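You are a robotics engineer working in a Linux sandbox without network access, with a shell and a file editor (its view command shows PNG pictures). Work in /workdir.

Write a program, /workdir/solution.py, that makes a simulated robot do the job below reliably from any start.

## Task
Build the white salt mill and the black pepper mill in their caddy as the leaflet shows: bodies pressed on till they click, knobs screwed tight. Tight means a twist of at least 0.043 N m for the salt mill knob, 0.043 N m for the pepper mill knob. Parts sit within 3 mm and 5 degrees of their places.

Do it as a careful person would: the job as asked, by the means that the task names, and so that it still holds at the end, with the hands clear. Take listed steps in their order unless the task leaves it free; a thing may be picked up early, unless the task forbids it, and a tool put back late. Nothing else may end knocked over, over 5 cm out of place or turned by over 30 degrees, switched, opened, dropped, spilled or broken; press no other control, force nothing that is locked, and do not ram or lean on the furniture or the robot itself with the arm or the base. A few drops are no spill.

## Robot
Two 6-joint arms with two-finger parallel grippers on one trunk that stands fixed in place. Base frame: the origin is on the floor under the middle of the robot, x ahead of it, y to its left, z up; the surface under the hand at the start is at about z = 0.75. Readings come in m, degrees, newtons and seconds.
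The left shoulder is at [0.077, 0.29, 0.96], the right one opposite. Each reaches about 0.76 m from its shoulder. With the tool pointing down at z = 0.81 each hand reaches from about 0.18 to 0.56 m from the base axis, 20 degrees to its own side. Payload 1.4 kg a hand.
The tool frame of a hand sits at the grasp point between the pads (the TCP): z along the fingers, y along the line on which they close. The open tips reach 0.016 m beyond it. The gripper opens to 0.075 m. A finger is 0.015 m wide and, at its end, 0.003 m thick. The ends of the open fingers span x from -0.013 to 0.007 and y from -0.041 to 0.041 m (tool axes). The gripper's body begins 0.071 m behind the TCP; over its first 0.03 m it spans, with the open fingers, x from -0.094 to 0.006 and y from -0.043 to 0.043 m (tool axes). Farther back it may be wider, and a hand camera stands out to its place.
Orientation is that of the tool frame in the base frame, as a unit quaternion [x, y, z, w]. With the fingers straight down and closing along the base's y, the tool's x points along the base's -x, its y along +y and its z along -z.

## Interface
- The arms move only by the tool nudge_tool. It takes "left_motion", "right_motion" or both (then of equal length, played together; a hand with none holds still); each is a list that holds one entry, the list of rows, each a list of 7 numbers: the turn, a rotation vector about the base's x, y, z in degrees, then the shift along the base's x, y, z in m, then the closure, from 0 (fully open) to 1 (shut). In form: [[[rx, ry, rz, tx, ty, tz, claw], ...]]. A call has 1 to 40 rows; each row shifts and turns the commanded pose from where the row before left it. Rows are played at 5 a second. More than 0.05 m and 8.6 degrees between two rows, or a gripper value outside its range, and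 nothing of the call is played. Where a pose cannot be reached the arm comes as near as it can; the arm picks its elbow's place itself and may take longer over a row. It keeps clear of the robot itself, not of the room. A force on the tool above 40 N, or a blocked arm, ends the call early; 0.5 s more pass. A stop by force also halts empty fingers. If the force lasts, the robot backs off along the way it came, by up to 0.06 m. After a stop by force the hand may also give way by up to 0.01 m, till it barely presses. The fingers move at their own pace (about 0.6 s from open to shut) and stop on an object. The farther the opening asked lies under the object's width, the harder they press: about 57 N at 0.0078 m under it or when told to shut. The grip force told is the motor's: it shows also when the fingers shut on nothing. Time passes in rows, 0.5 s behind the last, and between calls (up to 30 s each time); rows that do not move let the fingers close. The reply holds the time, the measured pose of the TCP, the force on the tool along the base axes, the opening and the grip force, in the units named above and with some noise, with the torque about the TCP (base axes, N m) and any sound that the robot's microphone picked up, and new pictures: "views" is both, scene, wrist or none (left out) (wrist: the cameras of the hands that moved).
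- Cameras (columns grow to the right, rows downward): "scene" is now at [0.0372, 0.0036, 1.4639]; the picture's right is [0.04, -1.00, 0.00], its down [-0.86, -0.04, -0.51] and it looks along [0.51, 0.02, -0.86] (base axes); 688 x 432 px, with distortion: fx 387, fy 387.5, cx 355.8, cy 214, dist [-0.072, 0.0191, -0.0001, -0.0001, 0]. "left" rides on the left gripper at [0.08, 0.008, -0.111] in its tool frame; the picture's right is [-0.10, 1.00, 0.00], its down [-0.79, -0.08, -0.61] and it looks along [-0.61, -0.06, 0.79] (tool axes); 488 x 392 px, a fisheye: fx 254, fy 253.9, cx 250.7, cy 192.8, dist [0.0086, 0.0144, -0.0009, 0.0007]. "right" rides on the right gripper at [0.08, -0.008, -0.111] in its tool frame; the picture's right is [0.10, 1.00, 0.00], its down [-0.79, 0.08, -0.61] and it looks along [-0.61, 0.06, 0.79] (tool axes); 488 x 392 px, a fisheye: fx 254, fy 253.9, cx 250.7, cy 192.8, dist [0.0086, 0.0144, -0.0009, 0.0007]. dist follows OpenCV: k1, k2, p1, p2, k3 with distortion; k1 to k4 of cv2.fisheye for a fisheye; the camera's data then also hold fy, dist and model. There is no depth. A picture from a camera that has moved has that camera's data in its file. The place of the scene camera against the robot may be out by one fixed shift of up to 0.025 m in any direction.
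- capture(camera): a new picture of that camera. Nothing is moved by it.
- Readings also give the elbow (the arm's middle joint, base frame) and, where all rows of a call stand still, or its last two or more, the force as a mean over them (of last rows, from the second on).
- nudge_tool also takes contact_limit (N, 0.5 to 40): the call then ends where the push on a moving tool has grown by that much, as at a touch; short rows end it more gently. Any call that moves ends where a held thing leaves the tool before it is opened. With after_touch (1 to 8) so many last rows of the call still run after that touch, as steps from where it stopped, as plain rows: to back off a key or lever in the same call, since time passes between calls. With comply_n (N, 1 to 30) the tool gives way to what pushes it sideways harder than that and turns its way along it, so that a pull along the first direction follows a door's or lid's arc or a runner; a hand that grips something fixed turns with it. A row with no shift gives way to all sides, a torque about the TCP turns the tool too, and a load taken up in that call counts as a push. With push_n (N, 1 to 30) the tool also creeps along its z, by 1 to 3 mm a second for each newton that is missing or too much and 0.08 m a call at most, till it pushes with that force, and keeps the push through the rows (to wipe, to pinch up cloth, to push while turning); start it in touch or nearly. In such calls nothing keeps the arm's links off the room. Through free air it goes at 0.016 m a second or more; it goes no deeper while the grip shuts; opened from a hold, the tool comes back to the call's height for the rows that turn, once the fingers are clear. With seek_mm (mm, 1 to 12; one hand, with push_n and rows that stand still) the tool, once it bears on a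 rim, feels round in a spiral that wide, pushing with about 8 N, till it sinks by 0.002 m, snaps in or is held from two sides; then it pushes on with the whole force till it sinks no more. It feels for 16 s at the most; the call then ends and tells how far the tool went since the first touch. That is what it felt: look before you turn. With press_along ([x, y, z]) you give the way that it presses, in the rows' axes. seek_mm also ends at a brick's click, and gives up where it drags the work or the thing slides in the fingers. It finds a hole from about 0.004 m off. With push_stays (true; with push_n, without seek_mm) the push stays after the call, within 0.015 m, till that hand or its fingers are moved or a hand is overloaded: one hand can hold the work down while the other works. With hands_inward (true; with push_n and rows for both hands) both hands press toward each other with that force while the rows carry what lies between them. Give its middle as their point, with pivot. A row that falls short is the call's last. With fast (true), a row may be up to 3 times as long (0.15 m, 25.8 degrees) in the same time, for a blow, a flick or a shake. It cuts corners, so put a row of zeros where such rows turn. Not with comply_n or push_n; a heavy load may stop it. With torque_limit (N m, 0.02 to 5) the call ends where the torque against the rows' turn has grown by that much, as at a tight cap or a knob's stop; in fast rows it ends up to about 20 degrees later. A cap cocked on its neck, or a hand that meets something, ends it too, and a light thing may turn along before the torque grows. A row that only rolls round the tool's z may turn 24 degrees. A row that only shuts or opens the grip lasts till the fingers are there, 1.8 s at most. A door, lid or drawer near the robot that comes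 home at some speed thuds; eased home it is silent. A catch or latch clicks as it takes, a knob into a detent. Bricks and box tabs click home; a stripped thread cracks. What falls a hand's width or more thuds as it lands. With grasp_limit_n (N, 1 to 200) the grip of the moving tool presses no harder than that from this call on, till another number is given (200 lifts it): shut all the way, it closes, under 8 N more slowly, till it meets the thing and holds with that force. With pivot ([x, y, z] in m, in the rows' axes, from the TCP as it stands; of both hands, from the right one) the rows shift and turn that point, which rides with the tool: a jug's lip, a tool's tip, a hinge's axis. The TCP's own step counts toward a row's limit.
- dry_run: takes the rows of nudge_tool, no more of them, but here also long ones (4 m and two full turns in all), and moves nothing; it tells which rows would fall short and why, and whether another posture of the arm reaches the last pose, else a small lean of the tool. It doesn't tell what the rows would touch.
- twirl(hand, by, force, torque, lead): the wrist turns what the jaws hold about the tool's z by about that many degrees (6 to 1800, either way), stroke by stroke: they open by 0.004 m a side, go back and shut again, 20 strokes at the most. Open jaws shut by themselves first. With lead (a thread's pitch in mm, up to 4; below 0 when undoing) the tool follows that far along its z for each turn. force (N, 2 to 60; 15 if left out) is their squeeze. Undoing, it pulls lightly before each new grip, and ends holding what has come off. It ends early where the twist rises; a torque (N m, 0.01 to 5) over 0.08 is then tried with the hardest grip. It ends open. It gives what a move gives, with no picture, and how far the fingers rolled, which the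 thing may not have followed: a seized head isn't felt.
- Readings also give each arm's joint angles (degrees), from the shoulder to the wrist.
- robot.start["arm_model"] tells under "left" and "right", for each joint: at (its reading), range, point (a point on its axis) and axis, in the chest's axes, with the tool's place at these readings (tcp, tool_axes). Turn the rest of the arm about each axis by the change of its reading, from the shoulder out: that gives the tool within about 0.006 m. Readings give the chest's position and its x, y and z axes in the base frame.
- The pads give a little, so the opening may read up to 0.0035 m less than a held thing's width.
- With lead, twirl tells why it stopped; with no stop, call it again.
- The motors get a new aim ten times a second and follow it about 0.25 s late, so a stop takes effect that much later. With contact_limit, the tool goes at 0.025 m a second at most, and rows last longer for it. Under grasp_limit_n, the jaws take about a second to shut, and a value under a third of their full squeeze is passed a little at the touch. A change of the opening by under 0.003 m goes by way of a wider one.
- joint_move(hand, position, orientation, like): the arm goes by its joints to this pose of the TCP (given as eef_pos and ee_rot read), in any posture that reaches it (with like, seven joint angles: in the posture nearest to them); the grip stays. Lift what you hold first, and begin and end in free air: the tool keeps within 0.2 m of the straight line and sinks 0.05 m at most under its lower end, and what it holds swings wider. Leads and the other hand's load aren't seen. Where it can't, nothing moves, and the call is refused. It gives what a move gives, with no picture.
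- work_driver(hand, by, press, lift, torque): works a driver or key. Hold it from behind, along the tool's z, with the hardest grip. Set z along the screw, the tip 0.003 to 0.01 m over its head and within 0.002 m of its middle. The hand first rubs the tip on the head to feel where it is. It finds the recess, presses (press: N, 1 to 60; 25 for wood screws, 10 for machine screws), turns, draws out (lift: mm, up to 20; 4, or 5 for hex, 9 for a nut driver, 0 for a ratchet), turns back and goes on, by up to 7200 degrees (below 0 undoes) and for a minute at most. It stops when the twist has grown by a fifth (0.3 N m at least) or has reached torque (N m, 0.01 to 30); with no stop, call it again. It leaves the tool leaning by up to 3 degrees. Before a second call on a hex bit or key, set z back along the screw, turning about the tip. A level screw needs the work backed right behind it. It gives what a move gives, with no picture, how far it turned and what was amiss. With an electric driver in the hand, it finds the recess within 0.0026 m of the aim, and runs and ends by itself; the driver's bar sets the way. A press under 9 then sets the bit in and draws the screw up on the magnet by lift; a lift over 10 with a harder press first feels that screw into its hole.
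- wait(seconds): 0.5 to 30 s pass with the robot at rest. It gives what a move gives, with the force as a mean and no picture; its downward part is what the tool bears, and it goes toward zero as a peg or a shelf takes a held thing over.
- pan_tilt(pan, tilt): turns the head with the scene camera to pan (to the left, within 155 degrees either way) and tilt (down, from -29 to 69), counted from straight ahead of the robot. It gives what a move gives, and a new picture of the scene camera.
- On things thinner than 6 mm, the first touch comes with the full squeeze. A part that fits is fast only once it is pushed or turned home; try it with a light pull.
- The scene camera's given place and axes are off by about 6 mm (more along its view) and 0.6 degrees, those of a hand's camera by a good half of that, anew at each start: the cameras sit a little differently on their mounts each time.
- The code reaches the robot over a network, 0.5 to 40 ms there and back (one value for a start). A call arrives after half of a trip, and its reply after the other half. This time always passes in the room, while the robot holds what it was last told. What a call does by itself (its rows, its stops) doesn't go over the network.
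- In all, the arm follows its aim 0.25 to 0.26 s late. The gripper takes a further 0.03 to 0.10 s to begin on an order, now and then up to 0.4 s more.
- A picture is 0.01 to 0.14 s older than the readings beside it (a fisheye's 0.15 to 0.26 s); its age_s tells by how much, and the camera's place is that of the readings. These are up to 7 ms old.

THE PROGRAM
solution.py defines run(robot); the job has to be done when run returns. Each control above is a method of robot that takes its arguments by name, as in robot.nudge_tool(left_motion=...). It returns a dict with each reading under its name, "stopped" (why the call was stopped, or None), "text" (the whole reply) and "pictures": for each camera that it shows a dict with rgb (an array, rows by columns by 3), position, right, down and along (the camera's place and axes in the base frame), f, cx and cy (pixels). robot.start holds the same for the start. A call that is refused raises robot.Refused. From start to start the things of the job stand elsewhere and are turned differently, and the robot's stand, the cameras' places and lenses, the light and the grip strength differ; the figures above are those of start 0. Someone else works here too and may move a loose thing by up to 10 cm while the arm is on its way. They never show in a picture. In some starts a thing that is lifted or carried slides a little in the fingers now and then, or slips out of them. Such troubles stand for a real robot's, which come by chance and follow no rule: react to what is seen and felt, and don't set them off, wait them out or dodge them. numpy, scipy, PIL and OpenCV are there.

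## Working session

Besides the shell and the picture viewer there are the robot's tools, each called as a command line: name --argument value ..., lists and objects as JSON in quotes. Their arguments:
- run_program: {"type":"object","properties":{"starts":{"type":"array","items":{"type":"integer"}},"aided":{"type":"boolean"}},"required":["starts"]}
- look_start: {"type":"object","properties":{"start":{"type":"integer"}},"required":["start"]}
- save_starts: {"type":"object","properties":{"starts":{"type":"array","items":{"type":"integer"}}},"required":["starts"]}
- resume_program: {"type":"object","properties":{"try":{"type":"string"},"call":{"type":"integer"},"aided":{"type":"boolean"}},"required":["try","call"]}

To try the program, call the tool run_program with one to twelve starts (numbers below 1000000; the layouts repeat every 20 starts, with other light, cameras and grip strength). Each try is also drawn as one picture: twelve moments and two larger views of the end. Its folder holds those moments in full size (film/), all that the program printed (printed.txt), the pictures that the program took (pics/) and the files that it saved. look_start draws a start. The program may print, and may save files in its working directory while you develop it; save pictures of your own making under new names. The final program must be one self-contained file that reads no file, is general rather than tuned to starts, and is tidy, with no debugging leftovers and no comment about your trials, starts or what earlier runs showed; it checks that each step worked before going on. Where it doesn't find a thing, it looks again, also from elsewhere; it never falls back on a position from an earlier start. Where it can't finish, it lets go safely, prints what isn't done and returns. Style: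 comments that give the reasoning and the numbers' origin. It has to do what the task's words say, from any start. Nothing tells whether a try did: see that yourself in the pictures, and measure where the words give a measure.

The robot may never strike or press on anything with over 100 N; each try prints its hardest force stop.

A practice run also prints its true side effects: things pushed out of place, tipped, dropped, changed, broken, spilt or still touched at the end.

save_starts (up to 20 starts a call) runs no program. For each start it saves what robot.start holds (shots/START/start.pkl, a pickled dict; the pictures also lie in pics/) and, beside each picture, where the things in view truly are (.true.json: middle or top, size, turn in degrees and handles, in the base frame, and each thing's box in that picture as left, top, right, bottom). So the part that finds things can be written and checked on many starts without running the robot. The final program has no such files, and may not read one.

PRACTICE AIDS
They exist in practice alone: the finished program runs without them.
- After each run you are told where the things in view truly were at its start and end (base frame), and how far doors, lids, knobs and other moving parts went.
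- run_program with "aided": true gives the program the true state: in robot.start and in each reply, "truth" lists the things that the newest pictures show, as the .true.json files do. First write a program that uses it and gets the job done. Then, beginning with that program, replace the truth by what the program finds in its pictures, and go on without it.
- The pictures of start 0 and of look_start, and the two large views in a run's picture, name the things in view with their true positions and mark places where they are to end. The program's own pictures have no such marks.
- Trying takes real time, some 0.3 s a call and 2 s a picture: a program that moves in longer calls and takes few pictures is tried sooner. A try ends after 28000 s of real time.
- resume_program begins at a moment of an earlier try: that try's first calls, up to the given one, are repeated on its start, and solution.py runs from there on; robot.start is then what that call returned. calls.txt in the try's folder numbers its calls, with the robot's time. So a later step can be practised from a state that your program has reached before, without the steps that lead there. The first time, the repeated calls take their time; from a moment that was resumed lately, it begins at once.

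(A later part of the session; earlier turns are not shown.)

run_program --starts '[172,173,174,175,176,177,178,179,180,181,182,183]' --aided false

```text
start 172: the program ran to its end; ended at 1409 s after 618 calls; force stops 0; side effects: none; picture: runs/034_start172/film.png
truly, at the start (base frame, m): mill caddy middle [0.489, 0.025, 0.759], turned -90.0 degrees; salt mill foot middle [0.682, 0.375, 0.759], turned -22.0 degrees; salt grinder shaft middle [0.574, 0.079, 0.819], turned -81.0 degrees; salt grinder ring middle [0.465, 0.452, 0.757], turned -142.0 degrees; mill spring middle [0.526, 0.242, 0.758], turned 17.0 degrees; salt mill head middle [0.588, 0.196, 0.767], turned -77.0 degrees; pepper mill foot middle [0.418, -0.3, 0.759], turned 61.0 degrees; pepper grinder shaft middle [0.584, 0.019, 0.819], turned -81.0 degrees; pepper grinder ring middle [0.508, -0.121, 0.757], turned 156.0 degrees; mill spring middle [0.497, -0.247, 0.758], turned -167.0 degrees; pepper mill head middle [0.418, -0.13, 0.767], turned -83.0 degrees; salt mill body middle [0.358, -0.008, 0.794], turned -145.0 degrees; salt mill knob middle [0.518, 0.17, 0.758], turned 157.0 degrees; pepper mill body middle [0.337, -0.197, 0.794], turned -3.0 degrees; pepper mill knob middle [0.584, -0.09, 0.758], turned -112.0 degrees; juicer jug middle [0.504, -0.523, 0.78], turned -174.0 degrees
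truly, at the end (base frame, m): mill caddy middle [0.489, 0.025, 0.759], turned -90.0 degrees; salt mill foot middle [0.492, 0.067, 0.77], turned -79.0 degrees; salt mill head middle [0.492, 0.067, 0.872], turned 34.0 degrees; pepper mill foot middle [0.493, -0.018, 0.77], turned 77.0 degrees; pepper mill head middle [0.493, -0.017, 0.872], turned -17.0 degrees; salt mill body middle [0.492, 0.067, 0.817], turned -155.0 degrees; salt mill knob middle [0.492, 0.067, 0.898], turned -138.0 degrees; pepper mill body middle [0.493, -0.018, 0.817], turned -31.0 degrees; pepper mill knob middle [0.493, -0.017, 0.898], turned -93.0 degrees; juicer jug middle [0.504, -0.523, 0.78], turned -174.0 degrees; pulp sweep middle [0.572, -0.406, 0.757], turned -40.0 degrees
Trying to fit the pepper ring: something near the pepper ring has been moved.
The salt knob took a twist of 0.10 N m.
The pepper knob took a twist of 0.11 N m.
Both mills are built, and their knobs are tight.

start 173: the program ran to its end; ended at 750 s after 362 calls; force stops 0; side effects: none; picture: runs/034_start173/film.png
truly, at the start (base frame, m): mill caddy middle [0.532, 0.145, 0.759], turned -102.0 degrees; salt mill foot middle [0.432, 0.372, 0.759], turned 4.0 degrees; salt grinder shaft middle [0.635, 0.048, 0.819], turned -90.0 degrees; salt grinder ring middle [0.338, 0.244, 0.757], turned 49.0 degrees; mill spring middle [0.593, 0.263, 0.758], turned 106.0 degrees; salt mill head middle [0.659, 0.284, 0.767], turned -3.0 degrees; pepper mill foot middle [0.528, -0.005, 0.759], turned 70.0 degrees; pepper grinder shaft middle [0.635, -0.012, 0.819], turned -90.0 degrees; pepper grinder ring middle [0.529, -0.169, 0.757], turned 36.0 degrees; mill spring middle [0.525,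 -0.335, 0.758], turned 147.0 degrees; pepper mill head middle [0.66, 0.164, 0.767], turned 120.0 degrees; salt mill body middle [0.345, 0.12, 0.794], turned -121.0 degrees; salt mill knob middle [0.427, 0.034, 0.758], turned 88.0 degrees; pepper mill body middle [0.607, -0.188, 0.794], turned -51.0 degrees; pepper mill knob middle [0.419, -0.082, 0.758], turned -71.0 degrees; shaft holder middle [0.635, 0.018, 0.756], turned -90.0 degrees
truly, at the end (base frame, m): mill caddy middle [0.532, 0.145, 0.759], turned -102.0 degrees; salt mill foot middle [0.544, 0.187, 0.77], turned -27.0 degrees; salt grinder shaft middle [0.544, 0.187, 0.832], turned -77.0 degrees; salt mill head middle [0.659, 0.284, 0.767], turned -3.0 degrees; pepper mill foot middle [0.347, 0.137, 0.759], turned -37.0 degrees; pepper grinder shaft middle [0.348, 0.137, 0.821], turned 166.0 degrees; pepper mill head middle [0.66, 0.164, 0.767], turned 120.0 degrees; salt mill body middle [0.544, 0.187, 0.817], turned -106.0 degrees; salt mill knob middle [0.427, 0.034, 0.758], turned 88.0 degrees; pepper mill body middle [0.347, 0.137, 0.806], turned -143.0 degrees; pepper mill knob middle [0.419, -0.082, 0.758], turned -71.0 degrees
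Trying to fit the pepper body: stopped in row 4 (right hand): the arm was blocked; the commanded pose is now the measured one.
Trying to fit the pepper body: stopped in row 4 (right hand): the arm was blocked; the commanded pose is now the measured one.
Trying to fit the pepper body: stopped in row 4 (left hand): the arm was blocked; the commanded pose is now the measured one.
Trying to fit the pepper body: the pepper body didn't click.
Trying to fit the pepper body: the pepper body didn't click.
Trying to fit the pepper body: the pepper body didn't click.
Not done: fit the pepper body; fit the salt head; fit the pepper head; fit the salt knob; fit the pepper knob; screw down the salt knob; screw down the pepper knob; tighten the salt knob; tighten the pepper knob.

start 174: the program ran to its end; ended at 1278 s after 544 calls; force stops 0; side effects: none; picture: runs/034_start174/film.png
truly, at the start (base frame, m): mill caddy middle [0.458, 0.061, 0.759], turned 11.0 degrees; salt mill foot middle [0.577, 0.23, 0.759], turned -80.0 degrees; salt grinder shaft middle [0.627, 0.069, 0.819], turned -93.0 degrees; salt grinder ring middle [0.52, 0.318, 0.757], turned -55.0 degrees; salt mill head middle [0.625, 0.325, 0.767], turned -99.0 degrees; pepper mill foot middle [0.413, -0.204, 0.759], turned -4.0 degrees; pepper grinder shaft middle [0.624, 0.009, 0.819], turned -93.0 degrees; pepper grinder ring middle [0.556, -0.204, 0.757], turned -147.0 degrees; mill spring middle [0.486, -0.155, 0.758], turned -61.0 degrees; pepper mill head middle [0.308, 0.082, 0.767], turned 38.0 degrees; salt mill body middle [0.488, 0.226, 0.794], turned 129.0 degrees; salt mill knob middle [0.287, 0.413, 0.758], turned -11.0 degrees; pepper mill body middle [0.494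, -0.087, 0.794], turned -80.0 degrees; pepper mill knob middle [0.338, -0.021, 0.758], turned 164.0 degrees; juicer jug middle [0.504, -0.473, 0.78], turned -174.0 degrees; juicer motor base middle [0.493, -0.645, 0.779], turned -90.0 degrees
truly, at the end (base frame, m): mill caddy middle [0.458, 0.061, 0.759], turned 11.0 degrees; salt mill foot middle [0.415, 0.057, 0.77], turned -106.0 degrees; salt mill head middle [0.415, 0.058, 0.872], turned -141.0 degrees; pepper mill foot middle [0.499, 0.072, 0.77], turned 6.0 degrees; pepper mill head middle [0.499, 0.072, 0.872], turned 154.0 degrees; salt mill body middle [0.415, 0.057, 0.817], turned 87.0 degrees; salt mill knob middle [0.415, 0.058, 0.898], turned -100.0 degrees; pepper mill body middle [0.499, 0.072, 0.817], turned -79.0 degrees; pepper mill knob middle [0.499, 0.072, 0.898], turned -151.0 degrees; juicer jug middle [0.504, -0.473, 0.78], turned -174.0 degrees; pulp sweep middle [0.572, -0.356, 0.757], turned -40.0 degrees
The salt knob took a twist of 0.12 N m.
The pepper knob took a twist of 0.12 N m.
Both mills are built, and their knobs are tight.

start 175: the program ran to its end; ended at 1311 s after 583 calls; force stops 0; side effects: none; picture: runs/034_start175/film.png
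truly, at the start (base frame, m): mill caddy middle [0.352, 0.057, 0.759], turned 97.0 degrees; salt mill foot middle [0.558, 0.27, 0.759], turned 132.0 degrees; salt grinder shaft middle [0.625, 0.085, 0.819], turned -84.0 degrees; salt grinder ring middle [0.464, 0.113, 0.757], turned 2.0 degrees; mill spring middle [0.509, 0.12, 0.758], turned 161.0 degrees; salt mill head middle [0.556, 0.381, 0.767], turned 67.0 degrees; pepper mill foot middle [0.475, -0.172, 0.759], turned -79.0 degrees; pepper grinder shaft middle [0.631, 0.026, 0.819], turned -84.0 degrees; pepper grinder ring middle [0.546, -0.001, 0.757], turned -179.0 degrees; pepper mill head middle [0.683, -0.066, 0.767], turned -115.0 degrees; salt mill body middle [0.465, 0.363, 0.794], turned 123.0 degrees; salt mill knob middle [0.459, 0.428, 0.758], turned 106.0 degrees; pepper mill body middle [0.593, -0.173, 0.794], turned -134.0 degrees; pepper mill knob middle [0.489, 0.062, 0.758], turned 18.0 degrees; juicer jug middle [0.554, -0.473, 0.78], turned -174.0 degrees; juicer motor base middle [0.543, -0.645, 0.779], turned -90.0 degrees
truly, at the end (base frame, m): mill caddy middle [0.352, 0.057, 0.759], turned 97.0 degrees; salt mill foot middle [0.353, 0.015, 0.77], turned 71.0 degrees; salt mill head middle [0.353, 0.016, 0.872], turned 1.0 degrees; pepper mill foot middle [0.343, 0.1, 0.77], turned -56.0 degrees; pepper mill head middle [0.342, 0.1, 0.872], turned -50.0 degrees; salt mill body middle [0.353, 0.015, 0.817], turned 55.0 degrees; salt mill knob middle [0.353, 0.016, 0.898], turned 27.0 degrees; pepper mill body middle [0.343, 0.1, 0.817], turned -96.0 degrees; pepper mill knob middle [0.342, 0.1, 0.898], turned -8.0 degrees; juicer jug middle [0.554, -0.473, 0.78], turned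 -174.0 degrees
The salt knob took a twist of 0.09 N m.
The pepper knob took a twist of 0.13 N m.
Both mills are built, and their knobs are tight.

start 176: the program ran to its end; ended at 1414 s after 594 calls; force stops 0; side effects: none; picture: runs/034_start176/film.png
truly, at the start (base frame, m): mill caddy middle [0.519, 0.077, 0.759], turned -82.0 degrees; salt mill foot middle [0.4, 0.388, 0.759], turned -119.0 degrees; salt grinder shaft middle [0.622, 0.177, 0.819], turned -86.0 degrees; salt grinder ring middle [0.525, 0.294, 0.757], turned -58.0 degrees; mill spring middle [0.465, 0.243, 0.758], turned -110.0 degrees; salt mill head middle [0.532, -0.107, 0.767], turned -28.0 degrees; pepper mill foot middle [0.395, -0.266, 0.759], turned 152.0 degrees; pepper grinder shaft middle [0.626, 0.117, 0.819], turned -86.0 degrees; pepper grinder ring middle [0.408, 0.094, 0.757], turned -91.0 degrees; mill spring middle [0.458, -0.053, 0.758], turned 96.0 degrees; pepper mill head middle [0.617, 0.001, 0.767], turned -102.0 degrees; salt mill body middle [0.388, 0.204, 0.794], turned -59.0 degrees; salt mill knob middle [0.652, 0.232, 0.758], turned -14.0 degrees; pepper mill body middle [0.337, 0.004, 0.794], turned -107.0 degrees; pepper mill knob middle [0.324, -0.114, 0.758], turned 13.0 degrees; juicer jug middle [0.504, -0.473, 0.78], turned -174.0 degrees
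truly, at the end (base frame, m): mill caddy middle [0.519, 0.077, 0.759], turned -82.0 degrees; salt mill foot middle [0.517, 0.12, 0.77], turned 141.0 degrees; salt mill head middle [0.517, 0.12, 0.872], turned 59.0 degrees; pepper mill foot middle [0.529, 0.035, 0.77], turned 165.0 degrees; pepper mill head middle [0.53, 0.035, 0.872], turned -10.0 degrees; salt mill body middle [0.517, 0.12, 0.817], turned -85.0 degrees; salt mill knob middle [0.517, 0.12, 0.898], turned 53.0 degrees; pepper mill body middle [0.529, 0.035, 0.817], turned -73.0 degrees; pepper mill knob middle [0.53, 0.035, 0.898], turned 105.0 degrees; juicer jug middle [0.504, -0.473, 0.78], turned -174.0 degrees; pulp sweep middle [0.572, -0.356, 0.757], turned -40.0 degrees
Trying to fit the salt foot: something near the salt foot has been moved.
Trying to fit the pepper spring: something near the pepper spring has been moved.
Trying to fit the salt head: the hand doesn't get to the salt head.
The salt knob took a twist of 0.14 N m.
The pepper knob took a twist of 0.09 N m.
Both mills are built, and their knobs are tight.

start 177: the program ran to its end; ended at 1185 s after 489 calls; force stops 0; side effects: none; picture: runs/034_start177/film.png
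truly, at the start (base frame, m): mill caddy middle [0.391, 0.142, 0.759], turned -157.0 degrees; salt mill foot middle [0.402, 0.459, 0.759], turned -75.0 degrees; salt grinder shaft middle [0.571, 0.235, 0.819], turned -82.0 degrees; salt grinder ring middle [0.476, 0.348, 0.757], turned -37.0 degrees; mill spring middle [0.458, 0.24, 0.758], turned 173.0 degrees; salt mill head middle [0.582, 0.102, 0.767], turned -176.0 degrees; pepper mill foot middle [0.684, -0.214, 0.759], turned 51.0 degrees; pepper grinder shaft middle [0.579, 0.176, 0.819], turned -82.0 degrees; pepper grinder ring middle [0.631, -0.01, 0.757], turned 82.0 degrees; mill spring middle [0.473, -0.154, 0.758], turned 105.0 degrees; pepper mill head middle [0.402, -0.083, 0.767], turned -75.0 degrees; salt mill body middle [0.397, 0.006, 0.794], turned -2.0 degrees; salt mill knob middle [0.42, 0.339, 0.758], turned -158.0 degrees; pepper mill body middle [0.66, -0.092, 0.794], turned -164.0 degrees; pepper mill knob middle [0.431, -0.2, 0.758], turned -37.0 degrees; juicer jug middle [0.504, -0.423, 0.78], turned -174.0 degrees
truly, at the end (base frame, m): mill caddy middle [0.391, 0.142, 0.759], turned -157.0 degrees; salt mill foot middle [0.432, 0.155, 0.77], turned -144.0 degrees; salt mill head middle [0.433, 0.155, 0.872], turned -110.0 degrees; pepper mill foot middle [0.353, 0.122, 0.77], turned 89.0 degrees; pepper mill head middle [0.353, 0.123, 0.872], turned -25.0 degrees; salt mill body middle [0.432, 0.155, 0.817], turned -6.0 degrees; salt mill knob middle [0.433, 0.155, 0.898], turned 156.0 degrees; pepper mill body middle [0.353, 0.122, 0.817], turned -141.0 degrees; pepper mill knob middle [0.353, 0.122, 0.898], turned -11.0 degrees; juicer jug middle [0.504, -0.423, 0.78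], turned -174.0 degrees; pulp sweep middle [0.572, -0.306, 0.757], turned -40.0 degrees
The salt knob took a twist of 0.09 N m.
The pepper knob took a twist of 0.14 N m.
Both mills are built, and their knobs are tight.

start 178: the program ran to its end; ended at 1361 s after 591 calls; force stops 0; side effects: none; picture: runs/034_start178/film.png
truly, at the start (base frame, m): mill caddy middle [0.508, -0.216, 0.759], turned -176.0 degrees; salt mill foot middle [0.68, 0.249, 0.759], turned 107.0 degrees; salt grinder shaft middle [0.478, -0.062, 0.819], turned -103.0 degrees; salt grinder ring middle [0.477, 0.327, 0.757], turned -92.0 degrees; mill spring middle [0.412, 0.185, 0.758], turned -143.0 degrees; salt mill head middle [0.484, 0.207, 0.767], turned 77.0 degrees; pepper mill foot middle [0.354, -0.173, 0.759], turned -143.0 degrees; pepper grinder shaft middle [0.465, -0.121, 0.819], turned -103.0 degrees; pepper grinder ring middle [0.531, -0.338, 0.757], turned -169.0 degrees; mill spring middle [0.295, -0.275, 0.758], turned 18.0 degrees; pepper mill head middle [0.39, 0.034, 0.767], turned 29.0 degrees; salt mill body middle [0.509, 0.057, 0.794], turned 26.0 degrees; salt mill knob middle [0.323, 0.219, 0.758], turned 6.0 degrees; pepper mill body middle [0.592, 0.085, 0.794], turned 87.0 degrees; pepper mill knob middle [0.349, -0.237, 0.758], turned 178.0 degrees; shaft holder middle [0.471, -0.091, 0.756], turned -103.0 degrees
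truly, at the end (base frame, m): mill caddy middle [0.508, -0.216, 0.759], turned -177.0 degrees; salt mill foot middle [0.552, -0.217, 0.77], turned -9.0 degrees; salt mill head middle [0.552, -0.216, 0.872], turned 38.0 degrees; pepper mill foot middle [0.465, -0.222, 0.77], turned 171.0 degrees; pepper mill head middle [0.465, -0.222, 0.872], turned -6.0 degrees; salt mill body middle [0.552, -0.217, 0.817], turned -15.0 degrees; salt mill knob middle [0.552, -0.216, 0.898], turned -23.0 degrees; pepper mill body middle [0.465, -0.222, 0.817], turned 40.0 degrees; pepper mill knob middle [0.465, -0.222, 0.898], turned 149.0 degrees; shaft holder middle [0.471, -0.091, 0.756], turned -103.0 degrees
The salt knob took a twist of 0.09 N m.
The pepper knob took a twist of 0.09 N m.
Both mills are built, and their knobs are tight.

start 179: the program ran to its end; ended at 1332 s after 576 calls; force stops 0; side effects: none; picture: runs/034_start179/film.png
truly, at the start (base frame, m): mill caddy middle [0.538, 0.04, 0.759], turned -89.0 degrees; salt mill foot middle [0.328, 0.389, 0.759], turned 24.0 degrees; salt grinder shaft middle [0.631, 0.034, 0.819], turned -81.0 degrees; salt grinder ring middle [0.401, 0.079, 0.757], turned 51.0 degrees; mill spring middle [0.563, 0.167, 0.758], turned 94.0 degrees; salt mill head middle [0.535, -0.109, 0.767], turned 81.0 degrees; pepper mill foot middle [0.653, -0.198, 0.759], turned -175.0 degrees; pepper grinder shaft middle [0.64, -0.025, 0.819], turned -81.0 degrees; pepper grinder ring middle [0.553, -0.186, 0.757], turned -87.0 degrees; mill spring middle [0.378, -0.322, 0.758], turned 108.0 degrees; pepper mill head middle [0.619, 0.232, 0.767], turned 9.0 degrees; salt mill body middle [0.557,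 0.361, 0.794], turned -158.0 degrees; salt mill knob middle [0.412, 0.228, 0.758], turned 136.0 degrees; pepper mill body middle [0.387, -0.136, 0.794], turned -169.0 degrees; pepper mill knob middle [0.476, -0.142, 0.758], turned -16.0 degrees; pulp sweep middle [0.622, -0.406, 0.757], turned -40.0 degrees
truly, at the end (base frame, m): mill caddy middle [0.538, 0.04, 0.759], turned -89.0 degrees; salt mill foot middle [0.542, 0.083, 0.77], turned -37.0 degrees; salt mill head middle [0.542, 0.084, 0.872], turned 171.0 degrees; pepper mill foot middle [0.543, -0.003, 0.77], turned -176.0 degrees; pepper mill head middle [0.544, -0.003, 0.872], turned 161.0 degrees; salt mill body middle [0.542, 0.083, 0.817], turned 154.0 degrees; salt mill knob middle [0.542, 0.084, 0.898], turned -168.0 degrees; pepper mill body middle [0.543, -0.003, 0.817], turned 175.0 degrees; pepper mill knob middle [0.544, -0.003, 0.898], turned 120.0 degrees
The salt knob took a twist of 0.10 N m.
The pepper knob took a twist of 0.12 N m.
Both mills are built, and their knobs are tight.

start 180: the program ran to its end; ended at 1403 s after 599 calls; force stops 0; side effects: none; picture: runs/034_start180/film.png
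truly, at the start (base frame, m): mill caddy middle [0.483, 0.021, 0.759], turned -98.0 degrees; salt mill foot middle [0.351, 0.374, 0.759], turned 117.0 degrees; salt grinder shaft middle [0.602, 0.116, 0.819], turned -85.0 degrees; salt grinder ring middle [0.374, 0.208, 0.757], turned 6.0 degrees; mill spring middle [0.466, 0.304, 0.758], turned -174.0 degrees; salt mill head middle [0.481, 0.174, 0.767], turned 67.0 degrees; pepper mill foot middle [0.404, -0.304, 0.759], turned -149.0 degrees; pepper grinder shaft middle [0.608, 0.056, 0.819], turned -85.0 degrees; pepper grinder ring middle [0.493, -0.244, 0.757], turned -154.0 degrees; mill spring middle [0.558, -0.175, 0.758], turned 142.0 degrees; pepper mill head middle [0.27, -0.086, 0.767], turned 156.0 degrees; salt mill body middle [0.324, 0.127, 0.794], turned -174.0 degrees; salt mill knob middle [0.503, 0.381, 0.758], turned -170.0 degrees; pepper mill body middle [0.57, -0.123, 0.794], turned 95.0 degrees; pepper mill knob middle [0.483, -0.132, 0.758], turned 139.0 degrees; juicer jug middle [0.504, -0.523, 0.78], turned -174.0 degrees
truly, at the end (base frame, m): mill caddy middle [0.483, 0.021, 0.759], turned -98.0 degrees; salt mill foot middle [0.492, 0.063, 0.77], turned 61.0 degrees; salt mill head middle [0.492, 0.064, 0.872], turned -132.0 degrees; pepper mill foot middle [0.481, -0.022, 0.77], turned -130.0 degrees; pepper mill head middle [0.482, -0.022, 0.872], turned -153.0 degrees; salt mill body middle [0.492, 0.063, 0.817], turned 169.0 degrees; salt mill knob middle [0.492, 0.064, 0.898], turned -90.0 degrees; pepper mill body middle [0.481, -0.022, 0.817], turned 70.0 degrees; pepper mill knob middle [0.482, -0.022, 0.898], turned 175.0 degrees; juicer jug middle [0.504, -0.523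, 0.78], turned -174.0 degrees; pulp sweep middle [0.572, -0.406, 0.757], turned -40.0 degrees
Trying to fit the pepper body: something near the pepper body has been moved.
The salt knob took a twist of 0.10 N m.
The pepper knob took a twist of 0.09 N m.
Both mills are built, and their knobs are tight.

start 181: the program ran to its end; ended at 1224 s after 507 calls; force stops 0; side effects: none; picture: runs/034_start181/film.png
truly, at the start (base frame, m): mill caddy middle [0.34, -0.107, 0.759], turned 167.0 degrees; salt mill foot middle [0.49, -0.027, 0.759], turned -98.0 degrees; salt grinder shaft middle [0.601, -0.163, 0.819], turned -107.0 degrees; salt grinder ring middle [0.37, 0.253, 0.757], turned -171.0 degrees; mill spring middle [0.383, -0.014, 0.758], turned -125.0 degrees; salt mill head middle [0.593, 0.054, 0.767], turned 131.0 degrees; pepper mill foot middle [0.363, -0.42, 0.759], turned -158.0 degrees; pepper grinder shaft middle [0.583, -0.22, 0.819], turned -107.0 degrees; pepper grinder ring middle [0.57, -0.051, 0.757], turned 27.0 degrees; mill spring middle [0.389, -0.212, 0.758], turned -160.0 degrees; pepper mill head middle [0.484, -0.355, 0.767], turned 155.0 degrees; salt mill body middle [0.475, 0.333, 0.794], turned -19.0 degrees; salt mill knob middle [0.66, 0.179, 0.758], turned -106.0 degrees; pepper mill body middle [0.486, -0.267, 0.794], turned -77.0 degrees; pepper mill knob middle [0.56, -0.397, 0.758], turned 15.0 degrees; shaft holder middle [0.592, -0.192, 0.756], turned -107.0 degrees
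truly, at the end (base frame, m): mill caddy middle [0.34, -0.107, 0.759], turned 167.0 degrees; salt mill foot middle [0.381, -0.121, 0.77], turned -113.0 degrees; salt mill head middle [0.38, -0.122, 0.872], turned 105.0 degrees; pepper mill foot middle [0.297, -0.102, 0.77], turned -137.0 degrees; pepper mill head middle [0.297, -0.101, 0.872], turned -68.0 degrees; salt mill body middle [0.381, -0.121, 0.817], turned -79.0 degrees; salt mill knob middle [0.38, -0.122, 0.898], turned 173.0 degrees; pepper mill body middle [0.297, -0.102, 0.817], turned -24.0 degrees; pepper mill knob middle [0.297, -0.101, 0.898], turned 40.0 degrees
The salt knob took a twist of 0.12 N m.
The pepper knob took a twist of 0.11 N m.
Both mills are built, and their knobs are tight.

start 182: the program ran to its end; ended at 1468 s after 667 calls; force stops 0; side effects: none; picture: runs/034_start182/film.png
truly, at the start (base frame, m): mill caddy middle [0.493, -0.043, 0.759], turned -92.0 degrees; salt mill foot middle [0.535, 0.314, 0.759], turned -156.0 degrees; salt grinder shaft middle [0.609, 0.099, 0.819], turned -77.0 degrees; salt grinder ring middle [0.372, 0.391, 0.757], turned 4.0 degrees; mill spring middle [0.485, 0.14, 0.758], turned 82.0 degrees; salt mill head middle [0.328, 0.1, 0.767], turned -28.0 degrees; pepper mill foot middle [0.487, -0.236, 0.759], turned 139.0 degrees; pepper grinder shaft middle [0.622, 0.04, 0.819], turned -77.0 degrees; pepper grinder ring middle [0.407, -0.339, 0.757], turned 103.0 degrees; mill spring middle [0.649, -0.3, 0.758], turned 44.0 degrees; pepper mill head middle [0.649, -0.104, 0.767], turned 175.0 degrees; salt mill body middle [0.447, 0.319, 0.794], turned 58.0 degrees; salt mill knob middle [0.564, 0.231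, 0.758], turned -11.0 degrees; pepper mill body middle [0.337, -0.002, 0.794], turned -5.0 degrees; pepper mill knob middle [0.387, -0.131, 0.758], turned -97.0 degrees; pulp sweep middle [0.572, -0.406, 0.757], turned -40.0 degrees
truly, at the end (base frame, m): mill caddy middle [0.493, -0.043, 0.759], turned -92.0 degrees; salt mill foot middle [0.498, 0.0, 0.77], turned 118.0 degrees; salt mill head middle [0.498, 0.0, 0.872], turned 20.0 degrees; pepper mill foot middle [0.495, -0.086, 0.77], turned 170.0 degrees; pepper mill head middle [0.494, -0.086, 0.872], turned -141.0 degrees; salt mill body middle [0.498, 0.0, 0.817], turned -1.0 degrees; salt mill knob middle [0.498, 0.0, 0.898], turned -18.0 degrees; pepper mill body middle [0.495, -0.086, 0.817], turned -30.0 degrees; pepper mill knob middle [0.494, -0.086, 0.898], turned -74.0 degrees; juicer jug middle [0.504, -0.523, 0.78], turned -174.0 degrees; pulp sweep middle [0.572, -0.406, 0.757], turned -40.0 degrees
The salt knob took a twist of 0.14 N m.
Trying to tighten the pepper knob: stopped in row 8 (left hand): the held thing left the tool; the commanded pose is now the measured one.
Trying to tighten the pepper knob: stopped in row 1 (left hand): the held thing left the tool; the commanded pose is now the measured one.
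The pepper knob took a twist of 0.13 N m.
Both mills are built, and their knobs are tight.

start 183: the program ran to its end; ended at 1341 s after 594 calls; force stops 0; side effects: none; picture: runs/034_start183/film.png
truly, at the start (base frame, m): mill caddy middle [0.553, -0.242, 0.759], turned -169.0 degrees; salt mill foot middle [0.557, 0.29, 0.759], turned 177.0 degrees; salt grinder shaft middle [0.488, -0.002, 0.819], turned -96.0 degrees; salt grinder ring middle [0.611, 0.176, 0.757], turned 111.0 degrees; mill spring middle [0.598, 0.08, 0.758], turned -75.0 degrees; salt mill head middle [0.372, 0.019, 0.767], turned 129.0 degrees; pepper mill foot middle [0.309, -0.133, 0.759], turned -108.0 degrees; pepper grinder shaft middle [0.482, -0.061, 0.819], turned -96.0 degrees; pepper grinder ring middle [0.395, -0.254, 0.757], turned -99.0 degrees; mill spring middle [0.507, -0.158, 0.758], turned -58.0 degrees; pepper mill head middle [0.407, 0.131, 0.767], turned 76.0 degrees; salt mill body middle [0.392, -0.08, 0.794], turned 176.0 degrees; salt mill knob middle [0.523, 0.161, 0.758], turned -135.0 degrees; pepper mill body middle [0.475, -0.371, 0.794], turned 23.0 degrees; pepper mill knob middle [0.562, -0.332, 0.758], turned -13.0 degrees; shaft holder middle [0.485, -0.032, 0.756], turned -96.0 degrees
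truly, at the end (base frame, m): mill caddy middle [0.554, -0.242, 0.759], turned -169.0 degrees; salt mill foot middle [0.597, -0.238, 0.77], turned 61.0 degrees; salt mill head middle [0.598, -0.238, 0.872], turned 162.0 degrees; pepper mill foot middle [0.512, -0.254, 0.77], turned -154.0 degrees; pepper mill head middle [0.512, -0.255, 0.872], turned 123.0 degrees; salt mill body middle [0.597, -0.238, 0.817], turned 131.0 degrees; salt mill knob middle [0.598, -0.238, 0.898], turned -124.0 degrees; pepper mill body middle [0.512, -0.254, 0.817], turned 22.0 degrees; pepper mill knob middle [0.512, -0.255, 0.898], turned 47.0 degrees
The salt knob took a twist of 0.09 N m.
The pepper knob took a twist of 0.10 N m.
Both mills are built, and their knobs are tight.
```

```bash
cd /workdir; ls runs/034_start173 runs/034_start173/pics | head -30; grep -n -i "blocked\|heard\|snap\|click" runs/034_start173/calls.txt | cut -c1-260; head -5 runs/034_start173/calls.txt | cut -c1-400
```

```text
runs/034_start173:
calls.txt
film
film.png
pics
printed.txt
solution.py

runs/034_start173/pics:
000_left.json
000_left.png
000_right.json
000_right.png
000_scene.json
000_scene.png
004_scene.json
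004_scene.png
005_left.json
005_left.png
007_left.json
007_left.png
008_left.json
008_left.png
010_left.json
010_left.png
013_right.json
013_right.png
014_right.json
014_right.png
016_right.json
1 2.5 s nudge_tool
2 5.1 s nudge_tool
3 6.2 s pan_tilt
4 12.9 s nudge_tool
5 15.9 s nudge_tool
```

View /workdir/runs/034_start173/film.png

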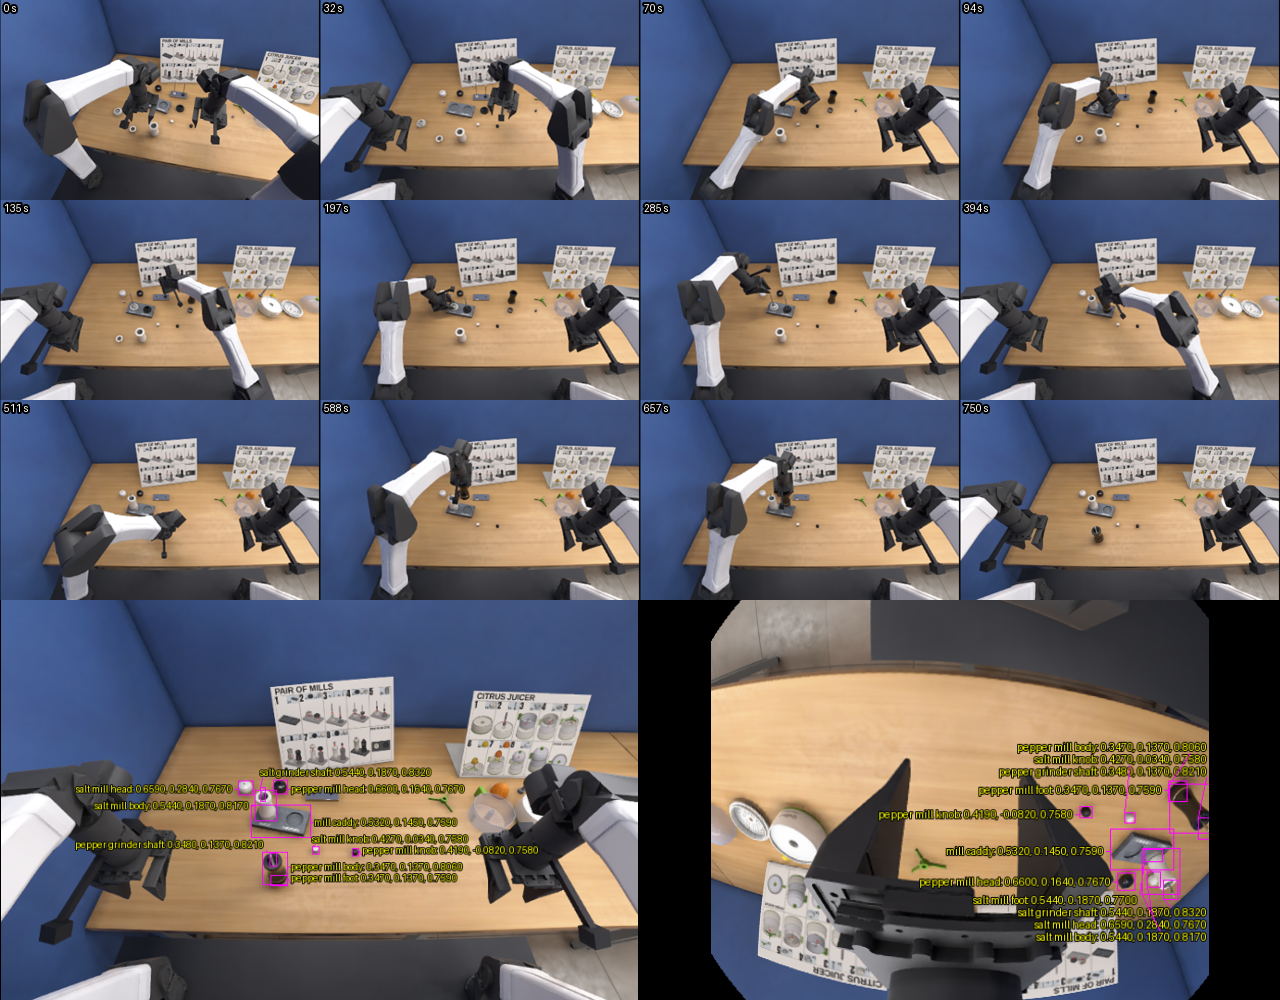

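```bash
cd /workdir/runs/034_start173; ls pics/*.png | sed 's/pics\///;s/.png//' | tr '\n' ' '; echo; grep -n "pan_tilt\|joint_move" calls.txt; cat pics/013_right.json | head -50 | tr -d '\n '; echo
```

```text
000_left 000_right 000_scene 004_scene 005_left 007_left 008_left 010_left 013_right 014_right 016_right 017_right 020_left 022_left 027_left 028_left 030_left 034_left 037_left 038_left 040_left 044_left 045_left 046_left 052_left 054_left 057_left 058_left 060_left 061_left 067_left 068_left 070_left 073_left 074_left 077_left 080_right 081_right 087_right 088_right 090_right 095_right 096_right 098_right 100_right 103_left 104_left 109_left 110_left 112_left 114_left 115_left 118_left 121_left 123_right 125_right 130_right 131_right 133_right 134_right 135_right 137_right 138_right 141_right 143_left 145_left 150_left 151_left 152_left 158_left 159_left 160_left 161_left 163_left 166_right 167_right 171_right 172_right 173_right 178_right 179_right 181_right 182_right 184_right 186_left 188_left 192_left 193_left 198_left 200_left 202_left 203_left 206_left 208_right 210_right 213_right 214_right 215_right 217_right 218_right 224_right 225_right 226_right 229_right 230_right 235_scene 236_right 237_right 238_right 239_right 241_right 242_right 243_right 247_right 248_right 249_right 254_right 255_right 256_right 257_right 263_right 264_right 267_right 268_right 272_scene 273_right 274_right 275_right 276_right 277_right 279_right 281_left 282_left 286_left 287_left 288_left 293_left 294_left 295_left 296_left 301_left 303_left 307_left 308_left 312_scene 313_left 314_left 315_left 316_left 317_left 319_left 320_left 321_left 324_left 325_left 331_left 332_left 333_left 338_left 339_left 344_left 345_left 348_scene 349_left 350_left 351_left 353_left 354_left 355_left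 358_left 359_left 364_left 366_left 371_left 372_left 377_left 379_scene 380_left 381_left 382_left 383_left 385_left 386_left 387_left 390_left 391_left 392_left 393_left 394_left 397_left 398_left 403_left 405_left 406_left 407_left 409_left 
3:3 6.2 s pan_tilt
193:193 417.7 s joint_move
194:194 418.4 s joint_move
195:195 419.4 s pan_tilt
228:228 483.7 s joint_move
229:229 484.5 s joint_move
230:230 485.5 s pan_tilt
266:266 555.3 s joint_move
267:267 556.0 s joint_move
268:268 557.0 s pan_tilt
302:302 622.4 s pan_tilt
332:332 681.8 s pan_tilt
{"position":[0.3102,-0.1961,1.0748],"right":[-0.4938,0.8695,-0.0112],"down":[0.5859,0.3422,0.7346],"along":[0.6426,0.3563,-0.6784],"f":254.0,"cx":250.7,"cy":192.8,"fy":253.9,"dist":[0.0086,0.0144,-0.0009,0.0007],"model":"fisheye","age_s":0.235}
```

```bash
cd /workdir; cat > dev/mont2.py <<'E'
import sys,cv2,numpy as np,glob
run,sc,c=sys.argv[1],float(sys.argv[2]),int(sys.argv[3]);ims=[]
for n in sys.argv[4:]:
    f=glob.glob(f'/workdir/runs/{run}*/pics/{int(n):03d}_*.png')[0];im=cv2.resize(cv2.imread(f),(int(488*sc),int(392*sc)),interpolation=cv2.INTER_CUBIC);cv2.putText(im,n,(5,25),0,.8,(0,255,255),2);ims.append(im)
ims+=[ims[0]*0]*(-len(ims)%c)
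cv2.imwrite('/workdir/tmp/a.png',np.vstack([np.hstack(ims[i:i+c]) for i in range(0,len(ims),c)]))
E
python3 dev/mont2.py 034_start173 1 4 215 217 218 224 225 226 229 230 235 236 237 238 239 241 242 243; sed -n 170,196p runs/034_start173/calls.txt | tr '\n' ';'
```

```text
170 370.1 s nudge_tool;171 373.9 s nudge_tool;172 376.2 s nudge_tool;173 377.3 s nudge_tool;174 379.0 s nudge_tool;175 381.1 s nudge_tool;176 384.4 s nudge_tool;177 385.8 s nudge_tool;178 387.0 s nudge_tool;179 389.5 s nudge_tool;180 391.8 s nudge_tool;181 393.0 s nudge_tool;182 394.0 s nudge_tool;183 395.0 s nudge_tool;184 395.9 s nudge_tool;185 397.4 s nudge_tool;186 401.6 s nudge_tool;187 403.4 s nudge_tool;188 405.1 s nudge_tool;189 406.9 s nudge_tool;190 411.1 s nudge_tool;191 412.4 s nudge_tool;192 416.9 s nudge_tool;193 417.7 s joint_move;194 418.4 s joint_move;195 419.4 s pan_tilt;196 423.7 s nudge_tool;
```

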